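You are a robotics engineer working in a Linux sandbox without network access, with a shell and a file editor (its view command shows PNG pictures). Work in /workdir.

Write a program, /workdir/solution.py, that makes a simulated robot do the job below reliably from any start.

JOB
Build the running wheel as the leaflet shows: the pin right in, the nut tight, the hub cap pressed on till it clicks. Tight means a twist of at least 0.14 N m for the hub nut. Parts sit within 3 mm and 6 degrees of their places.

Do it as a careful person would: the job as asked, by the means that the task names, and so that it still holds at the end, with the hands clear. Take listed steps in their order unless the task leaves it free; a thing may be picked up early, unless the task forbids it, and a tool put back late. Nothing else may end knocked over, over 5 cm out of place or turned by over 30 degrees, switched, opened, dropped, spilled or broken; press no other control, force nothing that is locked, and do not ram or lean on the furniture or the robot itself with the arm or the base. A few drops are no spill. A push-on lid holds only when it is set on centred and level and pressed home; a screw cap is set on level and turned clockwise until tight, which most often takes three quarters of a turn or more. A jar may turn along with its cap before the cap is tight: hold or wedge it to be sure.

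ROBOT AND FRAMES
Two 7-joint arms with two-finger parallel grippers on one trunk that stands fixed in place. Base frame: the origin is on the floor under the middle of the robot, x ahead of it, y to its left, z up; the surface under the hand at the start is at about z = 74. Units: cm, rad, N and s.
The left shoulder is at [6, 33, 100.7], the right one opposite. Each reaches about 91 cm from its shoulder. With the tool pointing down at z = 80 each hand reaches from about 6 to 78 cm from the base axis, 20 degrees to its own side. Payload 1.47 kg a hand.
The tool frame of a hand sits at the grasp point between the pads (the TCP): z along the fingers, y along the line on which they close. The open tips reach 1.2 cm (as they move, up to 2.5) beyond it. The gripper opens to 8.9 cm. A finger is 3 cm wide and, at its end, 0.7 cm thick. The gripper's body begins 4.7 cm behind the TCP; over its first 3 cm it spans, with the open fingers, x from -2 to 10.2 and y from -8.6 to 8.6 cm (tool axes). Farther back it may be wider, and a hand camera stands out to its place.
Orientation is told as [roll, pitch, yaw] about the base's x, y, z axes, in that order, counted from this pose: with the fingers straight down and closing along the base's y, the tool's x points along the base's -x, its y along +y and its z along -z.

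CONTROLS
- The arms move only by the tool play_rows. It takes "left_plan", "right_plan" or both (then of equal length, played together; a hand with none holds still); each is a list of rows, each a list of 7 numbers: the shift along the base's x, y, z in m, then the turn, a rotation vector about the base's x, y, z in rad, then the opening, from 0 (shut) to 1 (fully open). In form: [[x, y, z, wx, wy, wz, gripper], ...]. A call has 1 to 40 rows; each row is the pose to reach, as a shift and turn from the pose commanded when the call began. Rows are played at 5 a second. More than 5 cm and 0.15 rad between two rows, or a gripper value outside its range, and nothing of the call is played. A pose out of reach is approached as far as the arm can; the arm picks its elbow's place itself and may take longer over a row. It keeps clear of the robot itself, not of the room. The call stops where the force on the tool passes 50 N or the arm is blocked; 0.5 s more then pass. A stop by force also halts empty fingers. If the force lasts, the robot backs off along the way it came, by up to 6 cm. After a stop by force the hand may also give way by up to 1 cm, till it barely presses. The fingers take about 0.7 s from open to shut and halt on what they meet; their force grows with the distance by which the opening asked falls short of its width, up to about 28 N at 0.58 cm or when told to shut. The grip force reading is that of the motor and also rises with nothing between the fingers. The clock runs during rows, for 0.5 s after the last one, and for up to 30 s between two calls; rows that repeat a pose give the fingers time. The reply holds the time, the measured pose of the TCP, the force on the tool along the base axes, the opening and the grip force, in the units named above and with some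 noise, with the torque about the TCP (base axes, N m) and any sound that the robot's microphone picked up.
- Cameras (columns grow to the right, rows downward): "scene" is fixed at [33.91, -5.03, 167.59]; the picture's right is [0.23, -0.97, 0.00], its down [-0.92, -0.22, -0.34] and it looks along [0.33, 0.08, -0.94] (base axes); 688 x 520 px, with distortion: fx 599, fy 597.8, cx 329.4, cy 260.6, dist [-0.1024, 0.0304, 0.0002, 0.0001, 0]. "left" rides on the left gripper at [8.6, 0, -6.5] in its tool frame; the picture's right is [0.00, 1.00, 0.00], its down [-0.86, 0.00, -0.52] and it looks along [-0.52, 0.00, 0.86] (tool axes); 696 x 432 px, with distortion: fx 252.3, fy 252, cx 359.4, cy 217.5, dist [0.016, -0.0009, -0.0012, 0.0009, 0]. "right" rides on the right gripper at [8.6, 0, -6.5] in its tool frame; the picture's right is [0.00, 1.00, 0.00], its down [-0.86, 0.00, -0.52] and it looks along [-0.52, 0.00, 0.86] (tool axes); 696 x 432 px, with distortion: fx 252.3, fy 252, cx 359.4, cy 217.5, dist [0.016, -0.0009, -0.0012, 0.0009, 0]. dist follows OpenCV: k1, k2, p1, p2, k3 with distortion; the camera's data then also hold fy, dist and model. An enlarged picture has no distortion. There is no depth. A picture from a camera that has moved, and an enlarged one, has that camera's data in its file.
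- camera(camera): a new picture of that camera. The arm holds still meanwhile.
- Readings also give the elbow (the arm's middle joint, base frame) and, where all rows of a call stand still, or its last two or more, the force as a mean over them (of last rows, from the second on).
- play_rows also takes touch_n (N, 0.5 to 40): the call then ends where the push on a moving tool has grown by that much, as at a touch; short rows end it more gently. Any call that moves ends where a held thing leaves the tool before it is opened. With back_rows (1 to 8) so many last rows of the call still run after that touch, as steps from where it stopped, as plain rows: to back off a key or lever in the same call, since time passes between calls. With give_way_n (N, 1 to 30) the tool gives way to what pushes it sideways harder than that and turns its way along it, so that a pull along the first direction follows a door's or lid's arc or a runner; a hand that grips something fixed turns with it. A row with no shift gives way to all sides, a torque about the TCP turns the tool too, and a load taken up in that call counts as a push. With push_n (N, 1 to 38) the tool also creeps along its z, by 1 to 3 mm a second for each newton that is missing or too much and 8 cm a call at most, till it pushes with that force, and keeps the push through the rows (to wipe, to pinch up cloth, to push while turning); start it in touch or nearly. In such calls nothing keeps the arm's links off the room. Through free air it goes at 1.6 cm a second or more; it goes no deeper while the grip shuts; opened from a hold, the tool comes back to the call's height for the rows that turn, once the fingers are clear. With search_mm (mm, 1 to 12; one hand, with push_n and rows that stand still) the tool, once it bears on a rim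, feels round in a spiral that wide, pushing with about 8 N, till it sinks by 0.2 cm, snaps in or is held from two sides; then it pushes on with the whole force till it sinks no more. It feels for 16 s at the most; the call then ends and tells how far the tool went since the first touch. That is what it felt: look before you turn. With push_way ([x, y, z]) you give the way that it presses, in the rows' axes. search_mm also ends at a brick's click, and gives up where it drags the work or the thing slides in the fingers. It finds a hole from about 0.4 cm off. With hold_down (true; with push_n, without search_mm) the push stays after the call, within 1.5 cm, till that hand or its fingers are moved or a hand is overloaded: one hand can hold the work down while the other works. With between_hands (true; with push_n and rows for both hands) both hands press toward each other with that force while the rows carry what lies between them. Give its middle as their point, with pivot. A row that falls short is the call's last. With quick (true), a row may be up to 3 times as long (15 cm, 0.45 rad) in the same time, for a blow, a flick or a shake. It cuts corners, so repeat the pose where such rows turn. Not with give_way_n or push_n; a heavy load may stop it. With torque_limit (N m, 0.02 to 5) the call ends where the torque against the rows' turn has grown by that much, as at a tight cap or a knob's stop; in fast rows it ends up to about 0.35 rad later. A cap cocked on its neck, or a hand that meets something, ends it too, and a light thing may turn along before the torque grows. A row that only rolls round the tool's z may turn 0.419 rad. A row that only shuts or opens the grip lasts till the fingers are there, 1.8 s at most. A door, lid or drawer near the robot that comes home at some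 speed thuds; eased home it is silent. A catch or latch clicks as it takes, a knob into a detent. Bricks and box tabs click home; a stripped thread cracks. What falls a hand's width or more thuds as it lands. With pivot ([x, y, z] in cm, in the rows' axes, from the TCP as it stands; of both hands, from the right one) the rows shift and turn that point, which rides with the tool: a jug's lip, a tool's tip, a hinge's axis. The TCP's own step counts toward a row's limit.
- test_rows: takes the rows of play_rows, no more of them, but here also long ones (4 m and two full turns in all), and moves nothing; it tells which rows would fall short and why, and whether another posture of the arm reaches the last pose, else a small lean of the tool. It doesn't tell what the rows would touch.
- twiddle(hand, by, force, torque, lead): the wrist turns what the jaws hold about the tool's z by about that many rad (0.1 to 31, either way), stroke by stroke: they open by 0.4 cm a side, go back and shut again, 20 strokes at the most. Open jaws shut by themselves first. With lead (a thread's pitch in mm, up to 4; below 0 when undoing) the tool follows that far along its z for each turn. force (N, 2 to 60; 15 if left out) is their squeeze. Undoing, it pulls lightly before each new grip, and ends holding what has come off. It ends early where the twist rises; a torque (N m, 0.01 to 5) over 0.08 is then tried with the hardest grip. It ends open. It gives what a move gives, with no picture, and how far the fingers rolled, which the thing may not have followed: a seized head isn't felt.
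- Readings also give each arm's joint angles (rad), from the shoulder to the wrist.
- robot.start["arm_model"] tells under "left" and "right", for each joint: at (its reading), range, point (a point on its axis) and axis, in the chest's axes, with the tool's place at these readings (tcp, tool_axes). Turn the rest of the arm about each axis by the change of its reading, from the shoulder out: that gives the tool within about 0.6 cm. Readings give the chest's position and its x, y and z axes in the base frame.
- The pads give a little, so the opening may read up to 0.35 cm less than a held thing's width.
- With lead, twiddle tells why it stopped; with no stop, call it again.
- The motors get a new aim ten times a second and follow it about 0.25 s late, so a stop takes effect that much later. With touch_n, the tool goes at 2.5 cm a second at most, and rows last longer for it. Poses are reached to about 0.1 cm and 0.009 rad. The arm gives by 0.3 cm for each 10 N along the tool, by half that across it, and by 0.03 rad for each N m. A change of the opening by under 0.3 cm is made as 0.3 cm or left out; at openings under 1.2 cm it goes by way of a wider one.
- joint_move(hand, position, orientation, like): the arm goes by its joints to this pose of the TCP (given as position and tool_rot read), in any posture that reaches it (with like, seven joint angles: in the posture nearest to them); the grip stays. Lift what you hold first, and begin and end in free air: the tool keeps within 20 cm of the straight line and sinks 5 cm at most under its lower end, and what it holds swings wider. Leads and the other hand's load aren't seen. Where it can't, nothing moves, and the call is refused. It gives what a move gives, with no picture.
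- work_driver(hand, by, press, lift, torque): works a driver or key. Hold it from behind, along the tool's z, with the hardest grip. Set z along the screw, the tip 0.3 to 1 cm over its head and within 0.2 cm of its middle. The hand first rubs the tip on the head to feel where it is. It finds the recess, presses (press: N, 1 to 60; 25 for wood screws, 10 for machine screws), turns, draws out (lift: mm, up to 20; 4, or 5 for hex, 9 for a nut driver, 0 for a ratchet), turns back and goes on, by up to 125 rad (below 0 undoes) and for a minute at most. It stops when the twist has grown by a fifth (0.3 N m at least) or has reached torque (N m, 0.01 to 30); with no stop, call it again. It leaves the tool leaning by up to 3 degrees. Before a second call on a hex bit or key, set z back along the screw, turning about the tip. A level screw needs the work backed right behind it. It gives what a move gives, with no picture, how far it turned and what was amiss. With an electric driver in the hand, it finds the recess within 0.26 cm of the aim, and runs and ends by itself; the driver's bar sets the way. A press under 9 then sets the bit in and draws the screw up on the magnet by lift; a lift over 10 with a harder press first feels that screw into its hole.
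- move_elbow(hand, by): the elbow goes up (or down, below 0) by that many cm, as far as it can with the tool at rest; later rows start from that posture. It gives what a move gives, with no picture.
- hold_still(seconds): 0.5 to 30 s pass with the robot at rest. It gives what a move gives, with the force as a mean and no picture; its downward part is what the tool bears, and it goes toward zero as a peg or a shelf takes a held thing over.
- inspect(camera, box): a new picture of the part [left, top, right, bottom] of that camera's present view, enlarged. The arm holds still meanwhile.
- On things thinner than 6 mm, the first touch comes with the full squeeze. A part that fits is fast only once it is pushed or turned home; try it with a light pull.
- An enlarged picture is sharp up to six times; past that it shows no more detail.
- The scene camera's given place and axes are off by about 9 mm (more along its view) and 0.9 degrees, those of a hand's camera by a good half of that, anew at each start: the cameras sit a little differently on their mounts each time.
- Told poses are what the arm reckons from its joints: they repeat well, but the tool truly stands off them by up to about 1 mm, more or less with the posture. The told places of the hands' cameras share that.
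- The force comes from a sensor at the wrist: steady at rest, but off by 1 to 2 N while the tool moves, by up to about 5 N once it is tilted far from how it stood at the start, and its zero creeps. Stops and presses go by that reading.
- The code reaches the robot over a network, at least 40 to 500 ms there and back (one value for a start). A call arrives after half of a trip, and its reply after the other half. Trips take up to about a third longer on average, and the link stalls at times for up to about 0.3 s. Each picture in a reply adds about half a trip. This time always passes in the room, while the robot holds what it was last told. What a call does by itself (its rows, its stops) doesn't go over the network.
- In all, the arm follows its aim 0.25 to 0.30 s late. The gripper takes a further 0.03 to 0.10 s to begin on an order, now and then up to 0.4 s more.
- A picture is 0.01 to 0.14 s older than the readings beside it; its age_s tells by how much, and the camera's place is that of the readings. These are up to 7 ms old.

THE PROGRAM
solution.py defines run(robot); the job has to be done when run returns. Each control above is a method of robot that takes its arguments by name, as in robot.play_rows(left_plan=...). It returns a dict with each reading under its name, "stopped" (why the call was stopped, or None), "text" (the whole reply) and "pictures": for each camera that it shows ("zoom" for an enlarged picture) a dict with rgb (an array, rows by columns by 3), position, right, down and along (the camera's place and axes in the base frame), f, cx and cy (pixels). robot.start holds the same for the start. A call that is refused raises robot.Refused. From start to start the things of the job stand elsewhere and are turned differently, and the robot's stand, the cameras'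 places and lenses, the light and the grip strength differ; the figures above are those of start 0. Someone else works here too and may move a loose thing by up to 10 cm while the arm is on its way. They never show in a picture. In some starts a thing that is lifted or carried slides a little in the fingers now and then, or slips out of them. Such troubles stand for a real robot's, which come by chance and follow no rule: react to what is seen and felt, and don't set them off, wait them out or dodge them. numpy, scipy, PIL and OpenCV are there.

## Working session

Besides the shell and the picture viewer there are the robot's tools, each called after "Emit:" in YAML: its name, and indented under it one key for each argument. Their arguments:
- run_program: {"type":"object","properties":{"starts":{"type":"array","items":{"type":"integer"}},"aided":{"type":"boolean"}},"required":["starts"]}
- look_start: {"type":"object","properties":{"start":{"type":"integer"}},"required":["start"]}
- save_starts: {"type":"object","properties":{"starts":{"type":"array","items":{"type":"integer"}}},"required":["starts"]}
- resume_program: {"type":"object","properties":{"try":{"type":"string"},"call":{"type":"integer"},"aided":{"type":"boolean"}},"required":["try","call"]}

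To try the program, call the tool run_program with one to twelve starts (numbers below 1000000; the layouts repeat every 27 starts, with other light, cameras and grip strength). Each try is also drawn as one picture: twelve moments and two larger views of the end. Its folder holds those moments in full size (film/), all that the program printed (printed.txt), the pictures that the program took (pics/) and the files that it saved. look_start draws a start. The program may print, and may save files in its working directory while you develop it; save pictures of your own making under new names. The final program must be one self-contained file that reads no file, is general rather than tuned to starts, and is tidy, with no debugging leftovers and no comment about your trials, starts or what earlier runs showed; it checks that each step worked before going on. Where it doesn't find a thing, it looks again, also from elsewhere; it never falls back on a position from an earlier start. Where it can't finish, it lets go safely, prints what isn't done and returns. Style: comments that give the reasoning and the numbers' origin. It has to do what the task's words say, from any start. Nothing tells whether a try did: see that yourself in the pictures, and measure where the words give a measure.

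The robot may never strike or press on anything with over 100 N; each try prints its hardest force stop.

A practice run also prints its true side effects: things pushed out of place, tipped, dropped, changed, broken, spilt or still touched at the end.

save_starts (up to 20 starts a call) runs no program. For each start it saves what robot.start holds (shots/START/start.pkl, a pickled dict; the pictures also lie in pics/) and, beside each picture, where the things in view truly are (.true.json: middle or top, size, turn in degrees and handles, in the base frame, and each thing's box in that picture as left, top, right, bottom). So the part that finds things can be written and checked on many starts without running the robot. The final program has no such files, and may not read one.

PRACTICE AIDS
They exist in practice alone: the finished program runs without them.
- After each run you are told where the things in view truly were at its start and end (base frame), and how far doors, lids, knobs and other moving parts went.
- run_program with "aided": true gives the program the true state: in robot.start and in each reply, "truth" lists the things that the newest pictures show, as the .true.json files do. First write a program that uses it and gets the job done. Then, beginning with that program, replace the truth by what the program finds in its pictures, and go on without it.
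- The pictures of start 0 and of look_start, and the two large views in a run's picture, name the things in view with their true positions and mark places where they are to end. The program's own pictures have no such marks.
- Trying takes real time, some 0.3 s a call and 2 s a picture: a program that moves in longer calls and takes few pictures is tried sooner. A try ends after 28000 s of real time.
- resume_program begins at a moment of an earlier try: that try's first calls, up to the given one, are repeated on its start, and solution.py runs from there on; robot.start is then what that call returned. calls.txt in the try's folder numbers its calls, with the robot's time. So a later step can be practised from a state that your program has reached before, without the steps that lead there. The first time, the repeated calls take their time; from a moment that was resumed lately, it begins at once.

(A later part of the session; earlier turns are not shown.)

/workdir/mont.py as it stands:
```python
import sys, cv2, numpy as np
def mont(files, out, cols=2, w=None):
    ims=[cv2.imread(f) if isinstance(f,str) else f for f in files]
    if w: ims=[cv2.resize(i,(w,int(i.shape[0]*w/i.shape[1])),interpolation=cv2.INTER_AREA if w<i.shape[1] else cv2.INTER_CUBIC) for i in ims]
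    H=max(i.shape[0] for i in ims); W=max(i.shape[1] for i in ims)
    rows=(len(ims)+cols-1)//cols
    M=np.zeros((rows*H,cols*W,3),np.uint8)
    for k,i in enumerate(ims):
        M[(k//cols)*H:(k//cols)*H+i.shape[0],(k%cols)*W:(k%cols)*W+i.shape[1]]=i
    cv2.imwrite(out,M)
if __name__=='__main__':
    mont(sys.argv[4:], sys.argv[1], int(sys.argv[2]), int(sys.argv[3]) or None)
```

View /workdir/v/a.png

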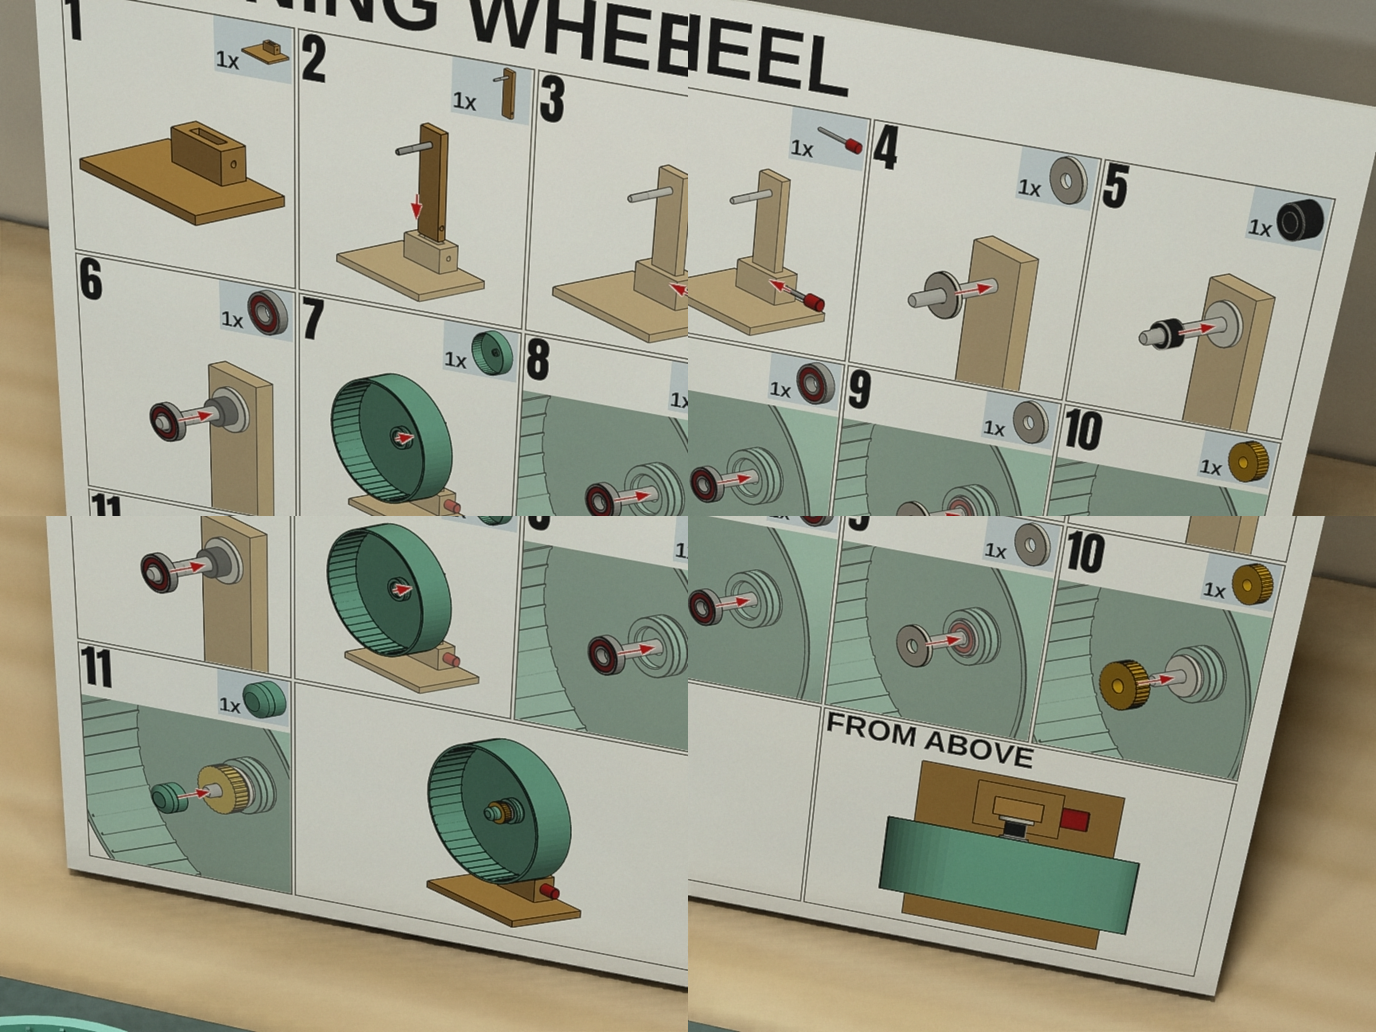

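View /workdir/v/b.png

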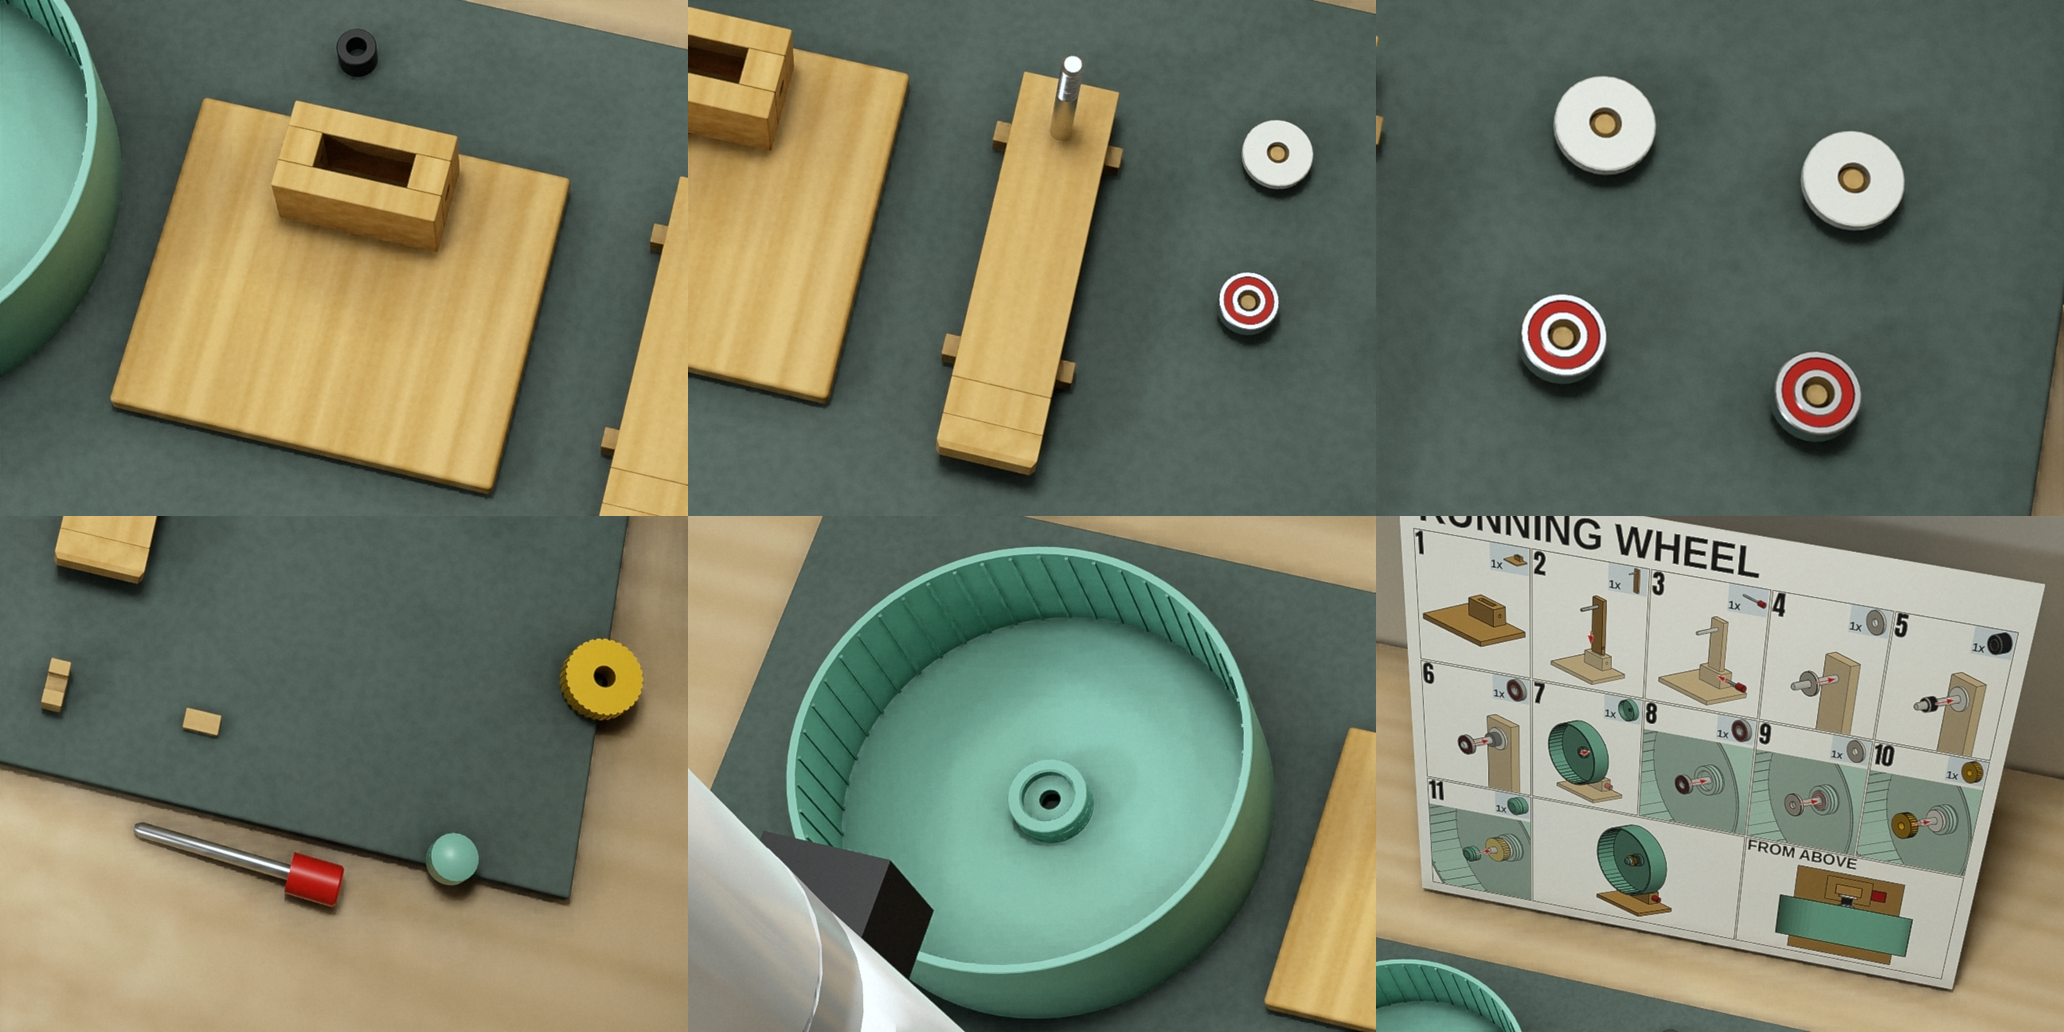

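```bash
cd /workdir; python3 - <<'E'
import json,pickle
for s in range(27):
    T={}
    for c in ('scene','left','right'):
        for t in json.load(open(f'shots/{s}/pics/000_{c}.true.json'))['things']:
            T[(t['name'],tuple(t['centre']))]=t
    st=pickle.load(open(f'shots/{s}/start.pkl','rb'))
    print('==',s, 'L',st['left_position'],'R',st['right_position'], 'cam',st['pictures']['scene']['position'])
    ab={'wheel upright':'up','locking pin':'pin','nylon washer':'w','axle spacer':'sp','ball bearing':'b','wheel drum':'drum','hub nut':'nut','hub cap':'cap','wheel foot':'foot','running wheel work board':'BOARD'}
    print('  ','; '.join(f"{ab[n]} {c[0]},{c[1]},{c[2]} y{t.get('yaw'):.0f}"+(f" t{t['tilt']}" if t.get('tilt') else '') for (n,c),t in sorted(T.items()) if n in ab))
    print('   other:',[ (n,c) for (n,c),t in T.items() if n not in ab])
E
python3 mont.py v/a.png 3 0 $(for i in 1 2 3 4 5 6 7 8 9; do echo shots/$i/pics/000_scene.png; done)
```

```text
== 0 L [42.59, 18.05, 105.41] R [51.62, -29.62, 99.75] cam [ 33.91  -5.03 167.59]
   sp 73.9,11.4,75.5 y-72; b 64.5,-18.7,76.0 y-90; b 64.5,-12.2,76.0 y-90; cap 48.8,-19.9,75.7 y75; nut 57.0,-24.4,75.6 y-70; pin 47.1,-11.9,74.6 y-93 t5; w 70.5,-18.7,75.9 y-90; w 70.5,-12.2,75.9 y-90; BOARD 63.0,9.3,75.1 y-90; drum 64.1,28.3,78.0 y-91; foot 64.0,9.3,77.1 y-90; up 63.7,-4.2,79.8 y-90
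   other: [('blue t-shirt', (73.3, -38.7, 77.5)), ('laundry basket', (73.0, -40.0, 78.0))]
== 1 L [43.81, 14.69, 103.94] R [41.33, -20.87, 106.58] cam [ 42.06  73.15 140.97]
   sp 74.5,4.0,75.5 y124; b 64.5,-18.7,76.0 y-90; b 64.5,-12.2,76.0 y-90; cap 37.2,-15.9,74.8 y125; nut 62.1,-24.2,75.6 y116; pin 51.8,-6.3,76.1 y-90; w 70.5,-18.7,75.9 y-90; w 70.5,-12.2,75.9 y-90; BOARD 63.0,9.3,75.1 y-90; drum 58.7,31.8,78.0 y-98; foot 64.0,9.3,77.1 y-90; up 63.7,-4.2,79.8 y-90
   other: []
== 2 L [44.63, 12.18, 105.0] R [41.99, -19.46, 102.2] cam [ 40.01  12.16 174.47]
   sp 74.1,-9.1,75.5 y-145; b 64.5,-18.7,76.0 y-90; b 64.5,-12.2,76.0 y-90; cap 51.7,-26.4,74.8 y175; nut 58.5,-18.7,75.6 y-90; pin 52.8,-12.0,75.7 y-73 t1; w 70.5,-18.7,75.9 y-90; w 70.5,-12.2,75.9 y-90; BOARD 63.0,9.3,75.1 y-90; drum 65.7,31.8,78.0 y-70; foot 64.0,9.3,77.1 y-90; up 63.7,-4.2,79.8 y-90
   other: [('blue t-shirt', (73.3, -38.7, 77.5))]
== 3 L [37.5, 11.29, 109.37] R [48.15, -26.98, 99.62] cam [ 41.47  -9.22 172.35]
   sp 77.0,-2.7,75.5 y-7; b 64.5,-13.7,76.0 y-90; b 64.5,-7.2,76.0 y-90; cap 46.0,-11.9,74.8 y-150 t180; nut 58.6,-11.3,75.6 y40; pin 51.8,-1.3,76.1 y-90; w 70.5,-13.7,75.9 y-90; w 70.5,-7.2,75.9 y-90; BOARD 63.0,14.3,75.1 y-90; drum 58.6,35.4,78.0 y-162; foot 64.0,14.3,77.1 y-90; up 63.7,0.8,79.8 y-90
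   other: [('blue t-shirt', (73.3, -33.7, 77.5)), ('laundry basket', (73.0, -35.0, 78.0))]
== 4 L [50.3, 7.59, 109.31] R [40.81, -21.82, 106.58] cam [ 40.18 -21.11 167.72]
   sp 74.7,0.2,75.5 y60; b 64.5,-23.7,76.0 y-90; b 64.5,-17.2,76.0 y-90; cap 44.9,-23.8,74.8 y96; nut 56.9,-25.4,75.6 y-4; pin 51.8,-11.3,76.1 y-90; w 70.5,-23.7,75.9 y-90; w 70.5,-17.2,75.9 y-90; BOARD 63.0,4.3,75.1 y-90; drum 67.1,24.8,78.0 y-13; foot 64.0,4.3,77.1 y-90; up 63.7,-9.2,79.8 y-90
   other: []
== 5 L [37.49, 11.26, 107.59] R [43.62, -30.78, 101.19] cam [ 34.24  11.93 172.11]
   sp 59.5,-9.4,75.5 y-85; b 64.5,-18.7,76.0 y-90; b 64.5,-12.2,76.0 y-90; cap 45.2,-21.4,74.8 y-89 t180; nut 60.3,-20.9,75.6 y-16; pin 46.0,-3.7,74.6 y-69 t5; w 70.5,-18.7,75.9 y-90; w 70.5,-12.2,75.9 y-90; BOARD 63.0,9.3,75.1 y-90; drum 59.3,31.0,78.0 y89; foot 64.0,9.3,77.1 y-90; up 63.7,-4.2,79.8 y-90
   other: [('blue t-shirt', (73.3, -38.7, 77.5)), ('laundry basket', (73.0, -40.0, 78.0))]
== 6 L [42.88, 17.39, 103.11] R [40.78, -21.75, 104.95] cam [ 41.24  -1.09 176.02]
   sp 63.5,-7.2,75.5 y-90; b 69.5,-13.7,76.0 y-90; b 69.5,-7.2,76.0 y-90; cap 54.7,-19.6,75.7 y-113; nut 65.3,-10.9,75.6 y-77; pin 50.6,-7.7,74.6 y75 t112; w 75.5,-13.7,75.9 y-90; w 75.5,-7.2,75.9 y-90; BOARD 68.0,14.3,75.1 y-90; drum 65.7,36.1,78.0 y-117; foot 69.0,14.3,77.1 y-90; up 68.7,0.8,79.8 y-90
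   other: []
== 7 L [37.97, 9.47, 106.12] R [37.42, -27.22, 106.68] cam [ 35.12 -16.35 171.24]
   sp 80.6,-9.8,75.5 y67; b 69.5,-23.7,76.0 y-90; b 69.5,-17.2,76.0 y-90; cap 56.0,-31.6,74.8 y92; nut 62.5,-29.4,75.6 y-77; pin 54.5,-16.6,75.4 y-33 t8; w 75.5,-23.7,75.9 y-90; w 75.5,-17.2,75.9 y-90; BOARD 68.0,4.3,75.1 y-90; drum 73.1,26.9,78.0 y-167; foot 69.0,4.3,77.1 y-90; up 68.7,-9.2,79.8 y-90
   other: []
== 8 L [37.43, 11.58, 109.5] R [38.74, -25.34, 108.53] cam [ 41.59   6.71 176.57]
   sp 76.2,-6.1,75.5 y-71; b 64.5,-18.7,76.0 y-90; b 64.5,-12.2,76.0 y-90; cap 40.9,-19.9,74.8 y-137; nut 55.5,-26.2,74.7 y32; pin 48.0,-10.1,75.1 y-128 t128; w 70.5,-18.7,75.9 y-90; w 70.5,-12.2,75.9 y-90; BOARD 63.0,9.3,75.1 y-90; drum 59.2,30.6,78.0 y-108; foot 64.0,9.3,77.1 y-90; up 63.7,-4.2,79.8 y-90
   other: []
== 9 L [38.24, 8.49, 106.16] R [41.4, -20.78, 104.75] cam [ 39.9   -9.31 169.14]
   sp 80.0,-13.6,75.5 y28; b 69.5,-18.7,76.0 y-90; b 69.5,-12.2,76.0 y-90; cap 45.0,-17.1,74.8 y129; nut 61.3,-24.4,75.6 y102; pin 55.2,-8.1,75.5 y-111 t5; w 75.5,-18.7,75.9 y-90; w 75.5,-12.2,75.9 y-90; BOARD 68.0,9.3,75.1 y-90; drum 69.0,30.8,78.0 y-90; foot 69.0,9.3,77.1 y-90; up 68.7,-4.2,79.8 y-90
   other: []
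== 10 L [43.1, 16.89, 102.41] R [42.27, -18.82, 105.06] cam [ 36.08  15.24 173.44]
   sp 77.4,10.7,75.5 y93; b 64.5,-18.7,76.0 y-90; b 64.5,-12.2,76.0 y-90; cap 40.9,-17.4,74.8 y136; nut 58.5,-18.7,75.6 y-90; pin 47.8,-9.6,75.1 y112 t4; w 70.5,-18.7,75.9 y-90; w 70.5,-12.2,75.9 y-90; BOARD 63.0,9.3,75.1 y-90; drum 60.9,31.1,78.0 y26; foot 64.0,9.3,77.1 y-90; up 63.7,-4.2,79.8 y-90
   other: []
== 11 L [36.78, 13.45, 109.17] R [42.71, -17.86, 106.09] cam [ 37.4   17.86 171.08]
   sp 63.2,-4.0,75.5 y-13; b 69.5,-13.7,76.0 y-90; b 69.5,-7.2,76.0 y-90; cap 39.9,-10.8,74.8 y-179; nut 60.6,-18.1,75.6 y-142; pin 55.2,-7.6,75.4 y0 t7; w 75.5,-13.7,75.9 y-90; w 75.5,-7.2,75.9 y-90; drum 69.0,35.8,78.0 y-90; up 68.7,0.8,79.8 y-90
   other: []
== 12 L [42.35, 18.83, 103.79] R [42.44, -18.45, 104.4] cam [ 41.1   21.56 172.87]
   sp 74.1,15.9,75.5 y154; b 64.5,-13.7,76.0 y-90; b 64.5,-7.2,76.0 y-90; cap 38.2,-12.2,74.8 y-119; nut 58.5,-13.7,75.6 y-90; pin 48.4,-5.1,75.2 y121 t6; w 70.5,-13.7,75.9 y-90; w 70.5,-7.2,75.9 y-90; BOARD 63.0,14.3,75.1 y-90; drum 64.0,35.8,78.0 y-90; foot 64.0,14.3,77.1 y-90; up 63.7,0.8,79.8 y-90
   other: [('blue t-shirt', (73.3, -33.7, 77.5)), ('laundry basket', (73.0, -35.0, 78.0))]
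== 13 L [44.69, 12.19, 100.56] R [46.35, -23.57, 101.56] cam [ 32.68  13.84 168.95]
   sp 76.6,4.3,75.5 y45; b 64.5,-18.7,76.0 y-90; b 64.5,-12.2,76.0 y-90; cap 53.3,-24.1,75.7 y47; nut 64.2,-23.4,75.6 y-58; pin 49.1,-2.9,75.4 y-51 t9; w 70.5,-18.7,75.9 y-90; w 70.5,-12.2,75.9 y-90; BOARD 63.0,9.3,75.1 y-90; drum 64.0,30.8,78.0 y-90; foot 64.0,9.3,77.1 y-90; up 63.7,-4.2,79.8 y-90
   other: [('blue t-shirt', (73.3, -38.7, 77.5)), ('laundry basket', (73.0, -40.0, 78.0))]
== 14 L [47.49, 12.65, 105.46] R [43.36, -31.17, 100.84] cam [ 16.71  58.62 145.82]
   sp 79.4,-6.1,74.8 y96 t90; b 64.5,-18.7,76.0 y-90; b 64.5,-12.2,76.0 y-90; cap 53.0,-24.1,75.7 y-106; nut 63.2,-23.2,75.6 y179; pin 47.9,-12.0,75.1 y-108 t23; w 70.5,-18.7,75.9 y-90; w 70.5,-12.2,75.9 y-90; BOARD 63.0,9.3,75.1 y-90; drum 67.0,31.5,78.0 y-124; foot 64.0,9.3,77.1 y-90; up 63.7,-4.2,79.8 y-90
   other: [('blue t-shirt', (73.3, -38.7, 77.5)), ('laundry basket', (73.0, -40.0, 78.0))]
== 15 L [43.89, 14.75, 102.4] R [40.25, -23.0, 107.81] cam [ 34.9   22.84 168.84]
   sp 79.3,4.2,74.8 y96 t90; b 64.5,-18.7,76.0 y-90; b 64.5,-12.2,76.0 y-90; cap 50.9,-25.9,74.9 y8 t89; nut 56.3,-14.5,75.6 y-115; pin 48.8,-7.1,75.3 y-141 t7; w 70.5,-18.7,75.9 y-90; w 70.5,-12.2,75.9 y-90; BOARD 63.0,9.3,75.1 y-90; drum 63.5,28.4,78.0 y93; foot 64.0,9.3,77.1 y-90; up 63.7,-4.2,79.8 y-90
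   other: []
== 16 L [37.65, 10.79, 109.54] R [41.79, -19.79, 107.78] cam [ 49.71 -15.97 169.42]
   sp 83.9,-5.2,74.6 y76; b 69.5,-18.7,76.0 y-90; b 69.5,-12.2,76.0 y-90; cap 49.8,-17.4,74.8 y-79; nut 66.3,-23.6,75.6 y63; pin 56.2,-13.8,75.5 y1 t6; w 75.5,-18.7,75.9 y-90; w 75.5,-12.2,75.9 y-90; drum 69.0,30.8,78.0 y-90; up 68.7,-4.2,79.8 y-90
   other: []
== 17 L [38.11, 8.97, 109.77] R [39.57, -23.99, 109.09] cam [ 40.58   7.56 174.03]
   sp 58.5,-12.2,75.5 y-90; b 64.5,-18.7,76.0 y-90; b 64.5,-12.2,76.0 y-90; cap 43.6,-22.5,74.8 y25; nut 56.1,-24.6,75.6 y-45; pin 43.5,-11.4,74.6 y73 t135; w 70.5,-18.7,75.9 y-90; w 70.5,-12.2,75.9 y-90; BOARD 63.0,9.3,75.1 y-90; drum 64.0,30.8,78.0 y-90; foot 64.0,9.3,77.1 y-90; up 63.7,-4.2,79.8 y-90
   other: []
== 18 L [42.43, 18.61, 107.44] R [43.27, -16.39, 106.89] cam [ 39.42  73.63 144.98]
   sp 75.4,11.7,75.5 y56; b 64.5,-13.7,76.0 y-90; b 64.5,-7.2,76.0 y-90; cap 38.8,-10.8,74.8 y163; nut 56.1,-15.6,75.6 y-62; pin 47.1,0.5,74.6 y-91 t68; w 70.5,-13.7,75.9 y-90; w 70.5,-7.2,75.9 y-90; BOARD 63.0,14.3,75.1 y-90; drum 64.0,35.8,78.0 y-90; foot 64.0,14.3,77.1 y-90; up 63.7,0.8,79.8 y-90
   other: []
== 19 L [45.44, 8.71, 99.03] R [40.89, -21.65, 104.57] cam [ 41.15  19.19 174.45]
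   sp 75.5,-10.2,75.5 y-23; b 64.5,-18.7,76.0 y-90; b 64.5,-12.2,76.0 y-90; cap 45.6,-25.6,74.8 y61; nut 55.5,-16.7,75.6 y43; pin 44.9,-11.9,74.6 y-72 t135; w 70.5,-18.7,75.9 y-90; w 70.5,-12.2,75.9 y-90; BOARD 63.0,9.3,75.1 y-90; drum 65.1,29.9,78.0 y104; foot 64.0,9.3,77.1 y-90; up 63.7,-4.2,79.8 y-90
   other: []
== 20 L [45.27, 9.82, 105.32] R [39.7, -23.63, 104.32] cam [ 36.06  11.14 171.93]
   sp 63.4,-14.3,75.5 y-12; b 69.5,-23.7,76.0 y-90; b 69.5,-17.2,76.0 y-90; cap 47.0,-25.6,74.8 y143; nut 59.2,-18.9,75.6 y124; pin 52.6,-9.2,75.2 y-23 t13; w 75.5,-23.7,75.9 y-90; w 75.5,-17.2,75.9 y-90; BOARD 68.0,4.3,75.1 y-90; drum 65.3,26.2,78.0 y-14; foot 69.0,4.3,77.1 y-90; up 68.7,-9.2,79.8 y-90
   other: []
== 21 L [50.6, 22.25, 99.1] R [42.3, -18.83, 105.16] cam [ 46.51  25.57 175.26]
   sp 64.7,-4.4,75.5 y46; b 69.5,-13.7,76.0 y-90; b 69.5,-7.2,76.0 y-90; cap 46.2,-11.8,74.8 y42; nut 61.9,-14.0,75.6 y172; pin 51.0,-2.3,74.6 y-89 t175; w 75.5,-13.7,75.9 y-90; w 75.5,-7.2,75.9 y-90; BOARD 68.0,14.3,75.1 y-90; drum 71.5,35.3,78.0 y-111; foot 69.0,14.3,77.1 y-90; up 68.7,0.8,79.8 y-90
   other: []
== 22 L [44.6, 12.41, 104.75] R [35.58, -16.36, 109.99] cam [ 44.19   3.61 174.1 ]
   sp 81.3,-2.4,75.5 y-15; b 69.5,-18.7,76.0 y-90; b 69.5,-12.2,76.0 y-90; cap 57.7,-23.9,75.7 y-125; nut 71.3,-23.3,75.6 y136; pin 50.9,-7.0,74.6 y-109 t112; w 75.5,-18.7,75.9 y-90; w 75.5,-12.2,75.9 y-90; BOARD 68.0,9.3,75.1 y-90; drum 63.8,30.5,78.0 y168; foot 69.0,9.3,77.1 y-90; up 68.7,-4.2,79.8 y-90
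   other: []
== 23 L [44.44, 13.07, 99.58] R [40.71, -21.98, 105.58] cam [ 45.16 -11.11 174.3 ]
   sp 68.4,-3.3,75.5 y-179; b 69.5,-13.7,76.0 y-90; b 69.5,-7.2,76.0 y-90; cap 59.1,-21.0,74.8 y-108; nut 64.6,-16.1,75.6 y119; pin 53.0,3.9,75.1 y-111 t102; w 75.5,-13.7,75.9 y-90; w 75.5,-7.2,75.9 y-90; BOARD 68.0,14.3,75.1 y-90; drum 69.0,35.8,78.0 y-90; foot 69.0,14.3,77.1 y-90; up 68.7,0.8,79.8 y-90
   other: []
== 24 L [44.11, 13.85, 104.37] R [38.69, -25.43, 107.97] cam [ 34.     4.06 173.48]
   sp 60.1,-8.9,75.5 y99; b 64.5,-18.7,76.0 y-90; b 64.5,-12.2,76.0 y-90; cap 43.4,-26.0,74.8 y103; nut 59.7,-14.0,75.6 y140; pin 44.3,-8.7,74.6 y-65 t70; w 70.5,-18.7,75.9 y-90; w 70.5,-12.2,75.9 y-90; BOARD 63.0,9.3,75.1 y-90; drum 65.0,29.8,78.0 y5; foot 64.0,9.3,77.1 y-90; up 63.7,-4.2,79.8 y-90
   other: []
== 25 L [42.81, 17.73, 104.67] R [41.13, -21.24, 105.21] cam [ 32.95  21.76 169.79]
   sp 78.1,11.5,75.5 y167; b 69.5,-18.7,76.0 y-90; b 69.5,-12.2,76.0 y-90; cap 51.6,-25.1,74.8 y-71; nut 65.0,-18.0,75.6 y-118; pin 46.3,-7.8,74.6 y-100 t106; w 75.5,-18.7,75.9 y-90; w 75.5,-12.2,75.9 y-90; BOARD 68.0,9.3,75.1 y-90; drum 63.9,31.3,78.0 y-77; foot 69.0,9.3,77.1 y-90; up 68.7,-4.2,79.8 y-90
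   other: []
== 26 L [45.45, 8.75, 104.72] R [39.58, -24.03, 105.17] cam [ 38.04   9.65 173.14]
   sp 81.6,-9.6,75.5 y-4; b 69.5,-18.7,76.0 y-90; b 69.5,-12.2,76.0 y-90; cap 50.1,-21.6,74.8 y122; nut 60.5,-25.8,74.9 y15 t20; pin 54.9,-11.6,75.5 y-107 t5; w 75.5,-18.7,75.9 y-90; w 75.5,-12.2,75.9 y-90; BOARD 68.0,9.3,75.1 y-90; drum 69.0,30.8,78.0 y-90; foot 69.0,9.3,77.1 y-90; up 68.7,-4.2,79.8 y-90
   other: []
```

View /workdir/v/a.png

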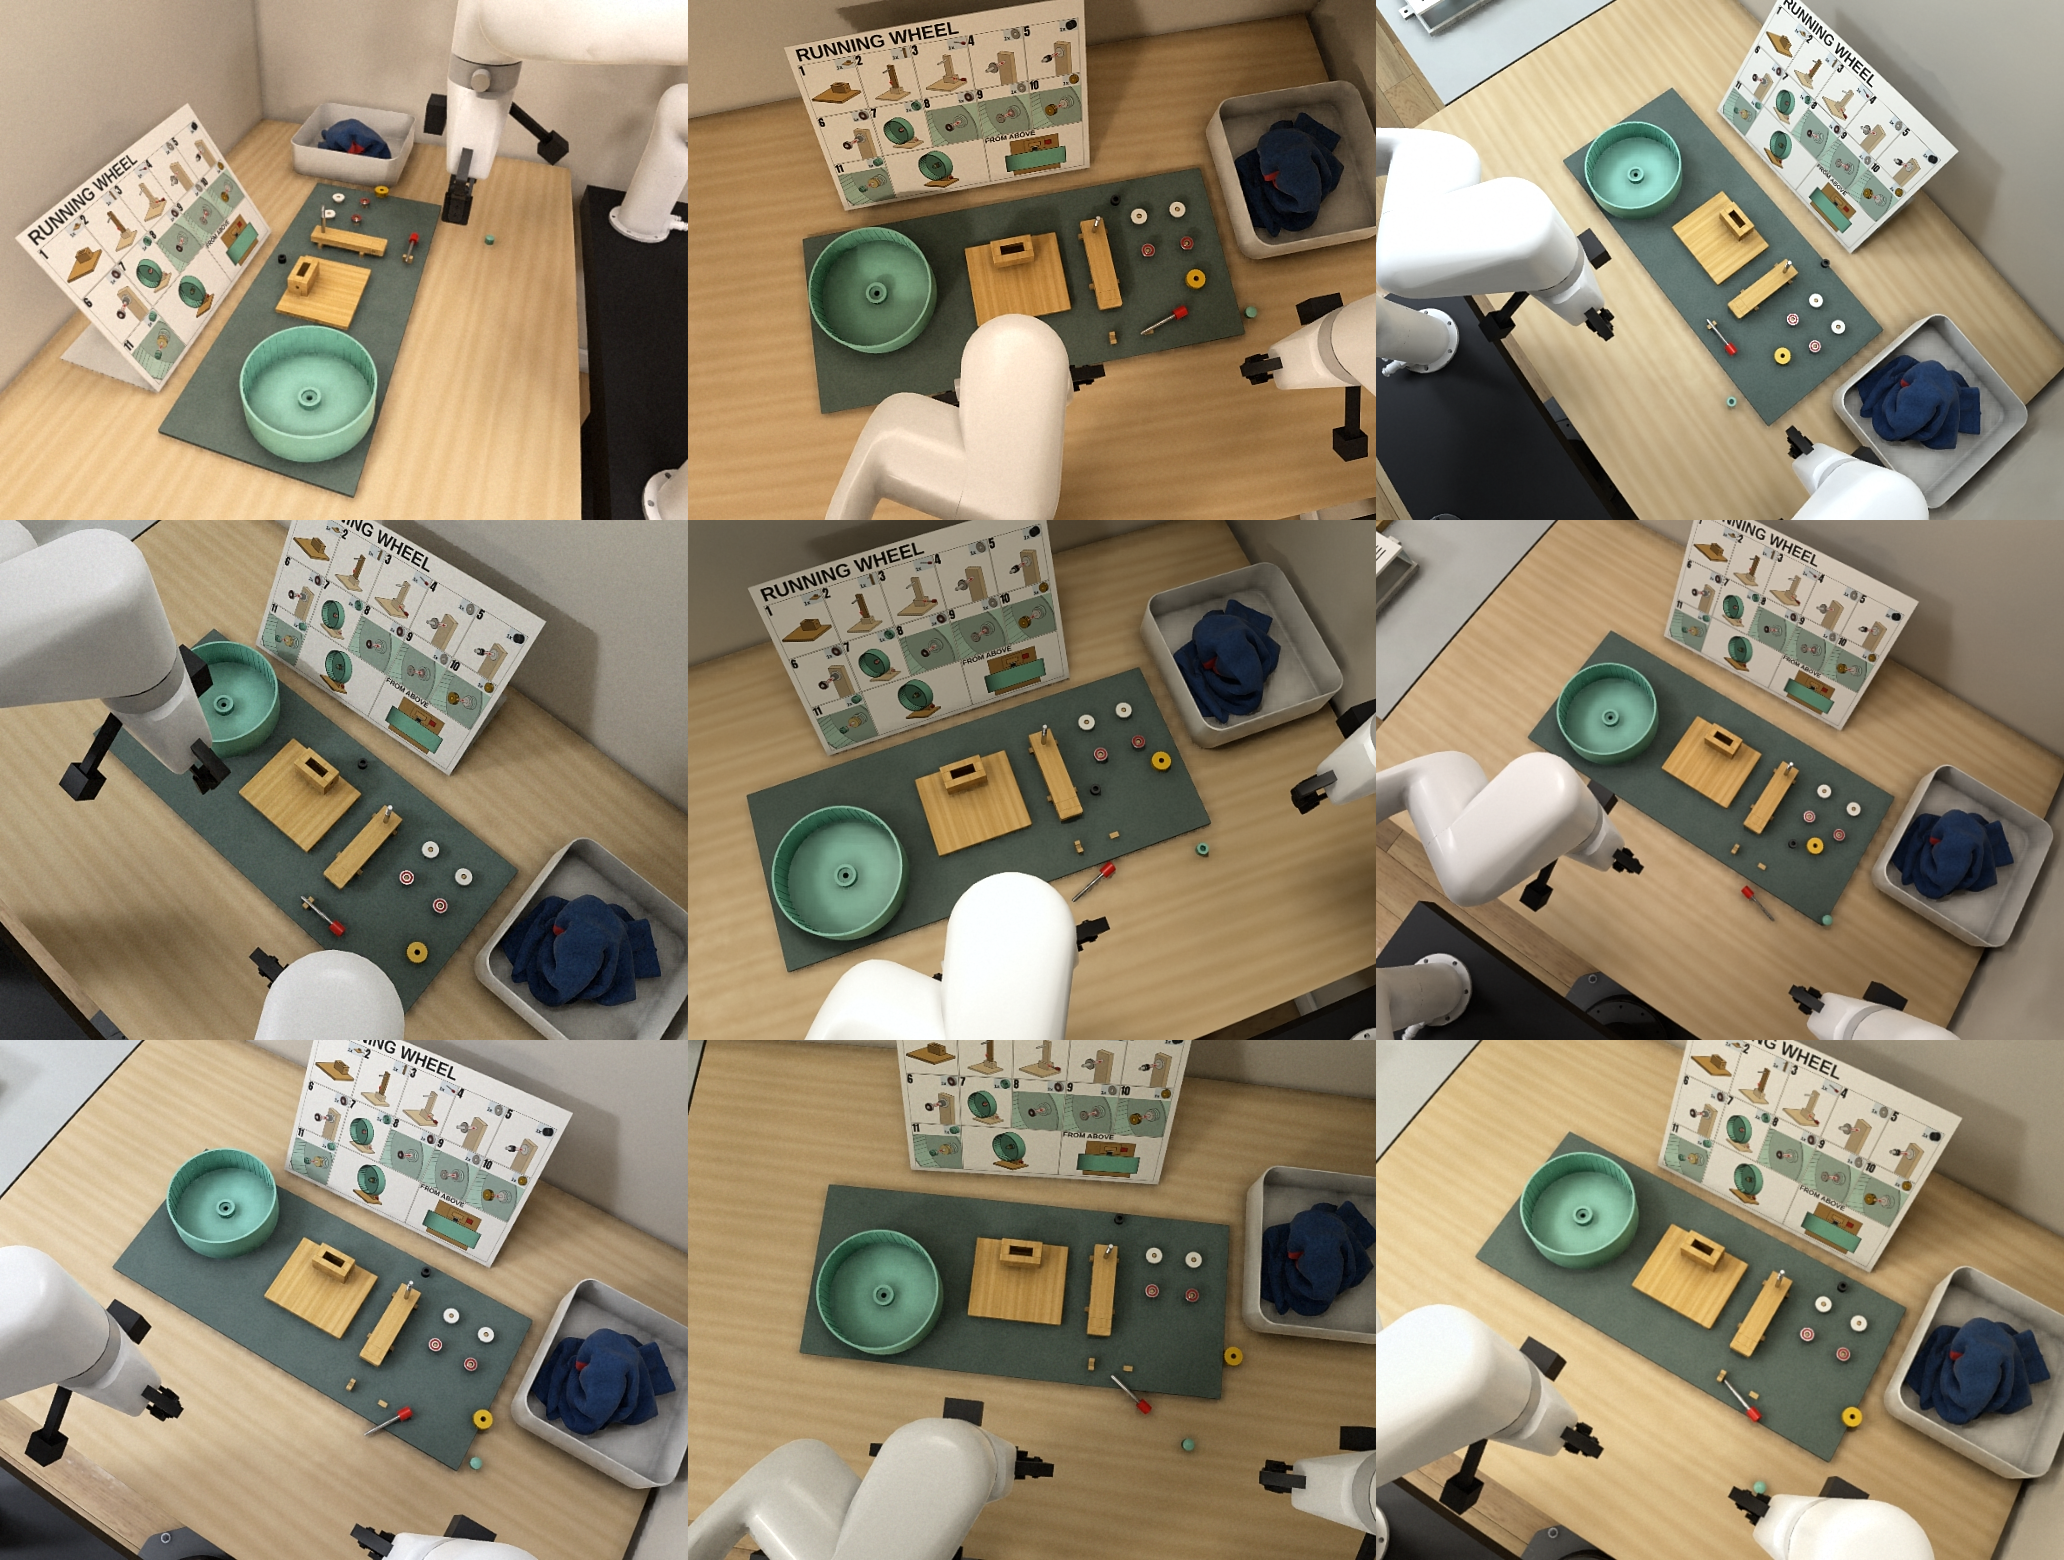

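```bash
cd /workdir; python3 mont.py v/a.png 3 560 $(for i in 11 14 15 16 18 21 22 23 26; do echo shots/$i/pics/000_scene.png; done); python3 - <<'E'
import json
for s in (14,15,26,3,7,11,20):
    for t in json.load(open(f'shots/{s}/pics/000_scene.true.json'))['things']:
        if t['name'] in('axle spacer','hub cap','hub nut','locking pin'): print(s,t)
E
```

```text
14 {'name': 'locking pin', 'centre': [47.9, -12.0, 75.1], 'size': [8.2, 1.6, 1.6], 'yaw': -108.0, 'tilt': 23, 'foot_top_z': [73.8, 76.4], 'box': [410, 241, 447, 261]}
14 {'name': 'axle spacer', 'centre': [79.4, -6.1, 74.8], 'size': [1.6, 1.5, 1.2], 'yaw': 96.0, 'tilt': 90, 'foot_top_z': [73.7, 75.8], 'box': [272, 201, 282, 211]}
14 {'name': 'hub nut', 'centre': [63.2, -23.2, 75.6], 'size': [2.9, 2.9, 1.4], 'yaw': 179.0, 'tilt': 0, 'foot_top_z': [74.9, 76.3], 'box': [383, 183, 398, 197]}
14 {'name': 'hub cap', 'centre': [53.0, -24.1, 75.7], 'size': [1.8, 1.8, 1.6], 'yaw': -106.0, 'tilt': 0, 'foot_top_z': [74.9, 76.5], 'box': [431, 202, 441, 212]}
15 {'name': 'locking pin', 'centre': [48.8, -7.1, 75.3], 'size': [8.2, 1.6, 1.6], 'yaw': -141.0, 'tilt': 7, 'foot_top_z': [74.0, 76.5], 'box': [378, 271, 428, 287]}
15 {'name': 'axle spacer', 'centre': [79.3, 4.2, 74.8], 'size': [1.6, 1.5, 1.2], 'yaw': 96.0, 'tilt': 90, 'foot_top_z': [73.7, 75.8], 'box': [228, 187, 239, 198]}
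15 {'name': 'hub nut', 'centre': [56.3, -14.5, 75.6], 'size': [2.9, 2.9, 1.4], 'yaw': -115.0, 'tilt': 0, 'foot_top_z': [74.9, 76.3], 'box': [395, 208, 414, 227]}
15 {'name': 'hub cap', 'centre': [50.9, -25.9, 74.9], 'size': [1.8, 1.8, 1.6], 'yaw': 8.0, 'tilt': 89, 'foot_top_z': [73.6, 76.1], 'box': [466, 196, 479, 208]}
26 {'name': 'locking pin', 'centre': [54.9, -11.6, 75.5], 'size': [8.2, 1.6, 1.6], 'yaw': -107.0, 'tilt': 5, 'foot_top_z': [74.4, 76.6], 'box': [411, 363, 466, 375]}
26 {'name': 'axle spacer', 'centre': [81.6, -9.6, 75.5], 'size': [1.6, 1.5, 1.2], 'yaw': -4.0, 'tilt': 0, 'foot_top_z': [74.9, 76.1], 'box': [376, 210, 386, 221]}
26 {'name': 'hub nut', 'centre': [60.5, -25.8, 74.9], 'size': [2.9, 2.9, 1.4], 'yaw': 15.0, 'tilt': 20, 'foot_top_z': [73.7, 76.2], 'box': [504, 304, 524, 324]}
26 {'name': 'hub cap', 'centre': [50.1, -21.6, 74.8], 'size': [1.8, 1.8, 1.6], 'yaw': 122.0, 'tilt': 0, 'foot_top_z': [74.0, 75.6], 'box': [503, 378, 516, 391]}
3 {'name': 'locking pin', 'centre': [51.8, -1.3, 76.1], 'size': [8.2, 1.6, 1.6], 'yaw': -90.0, 'tilt': 0, 'foot_top_z': [75.3, 76.9], 'box': [330, 318, 361, 355]}
3 {'name': 'axle spacer', 'centre': [77.0, -2.7, 75.5], 'size': [1.6, 1.5, 1.2], 'yaw': -7.0, 'tilt': 0, 'foot_top_z': [74.9, 76.1], 'box': [445, 259, 454, 268]}
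3 {'name': 'hub nut', 'centre': [58.6, -11.3, 75.6], 'size': [2.9, 2.9, 1.4], 'yaw': 40.0, 'tilt': 0, 'foot_top_z': [74.9, 76.3], 'box': [398, 347, 414, 364]}
3 {'name': 'hub cap', 'centre': [46.0, -11.9, 74.8], 'size': [1.8, 1.8, 1.6], 'yaw': -150.0, 'tilt': 180, 'foot_top_z': [74.0, 75.6], 'box': [351, 396, 360, 407]}
7 {'name': 'locking pin', 'centre': [54.5, -16.6, 75.4], 'size': [8.2, 1.6, 1.6], 'yaw': -33.0, 'tilt': 8, 'foot_top_z': [74.0, 76.7], 'box': [364, 366, 413, 396]}
7 {'name': 'axle spacer', 'centre': [80.6, -9.8, 75.5], 'size': [1.6, 1.5, 1.2], 'yaw': 67.0, 'tilt': 0, 'foot_top_z': [74.9, 76.1], 'box': [421, 226, 431, 238]}
7 {'name': 'hub nut', 'centre': [62.5, -29.4, 75.6], 'size': [2.9, 2.9, 1.4], 'yaw': -77.0, 'tilt': 0, 'foot_top_z': [74.9, 76.3], 'box': [472, 369, 492, 389]}
7 {'name': 'hub cap', 'centre': [56.0, -31.6, 74.8], 'size': [1.8, 1.8, 1.6], 'yaw': 92.0, 'tilt': 0, 'foot_top_z': [74.0, 75.6], 'box': [468, 417, 482, 430]}
11 {'name': 'locking pin', 'centre': [55.2, -7.6, 75.4], 'size': [8.2, 1.6, 1.6], 'yaw': 0.0, 'tilt': 7, 'foot_top_z': [74.1, 76.7], 'box': [431, 313, 456, 365]}
11 {'name': 'axle spacer', 'centre': [63.2, -4.0, 75.5], 'size': [1.6, 1.5, 1.2], 'yaw': -13.0, 'tilt': 0, 'foot_top_z': [74.9, 76.1], 'box': [398, 294, 409, 307]}
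11 {'name': 'hub nut', 'centre': [60.6, -18.1, 75.6], 'size': [2.9, 2.9, 1.4], 'yaw': -142.0, 'tilt': 0, 'foot_top_z': [74.9, 76.3], 'box': [482, 276, 502, 296]}
11 {'name': 'hub cap', 'centre': [39.9, -10.8, 74.8], 'size': [1.8, 1.8, 1.6], 'yaw': -179.0, 'tilt': 0, 'foot_top_z': [74.0, 75.6], 'box': [496, 420, 511, 434]}
20 {'name': 'locking pin', 'centre': [52.6, -9.2, 75.2], 'size': [8.2, 1.6, 1.6], 'yaw': -23.0, 'tilt': 13, 'foot_top_z': [73.5, 76.9], 'box': [415, 309, 427, 363]}
20 {'name': 'axle spacer', 'centre': [63.4, -14.3, 75.5], 'size': [1.6, 1.5, 1.2], 'yaw': -12.0, 'tilt': 0, 'foot_top_z': [74.9, 76.1], 'box': [418, 257, 429, 268]}
20 {'name': 'hub nut', 'centre': [59.2, -18.9, 75.6], 'size': [2.9, 2.9, 1.4], 'yaw': 124.0, 'tilt': 0, 'foot_top_z': [74.9, 76.3], 'box': [451, 266, 471, 287]}
20 {'name': 'hub cap', 'centre': [47.0, -25.6, 74.8], 'size': [1.8, 1.8, 1.6], 'yaw': 143.0, 'tilt': 0, 'foot_top_z': [74.0, 75.6], 'box': [523, 327, 537, 340]}
```

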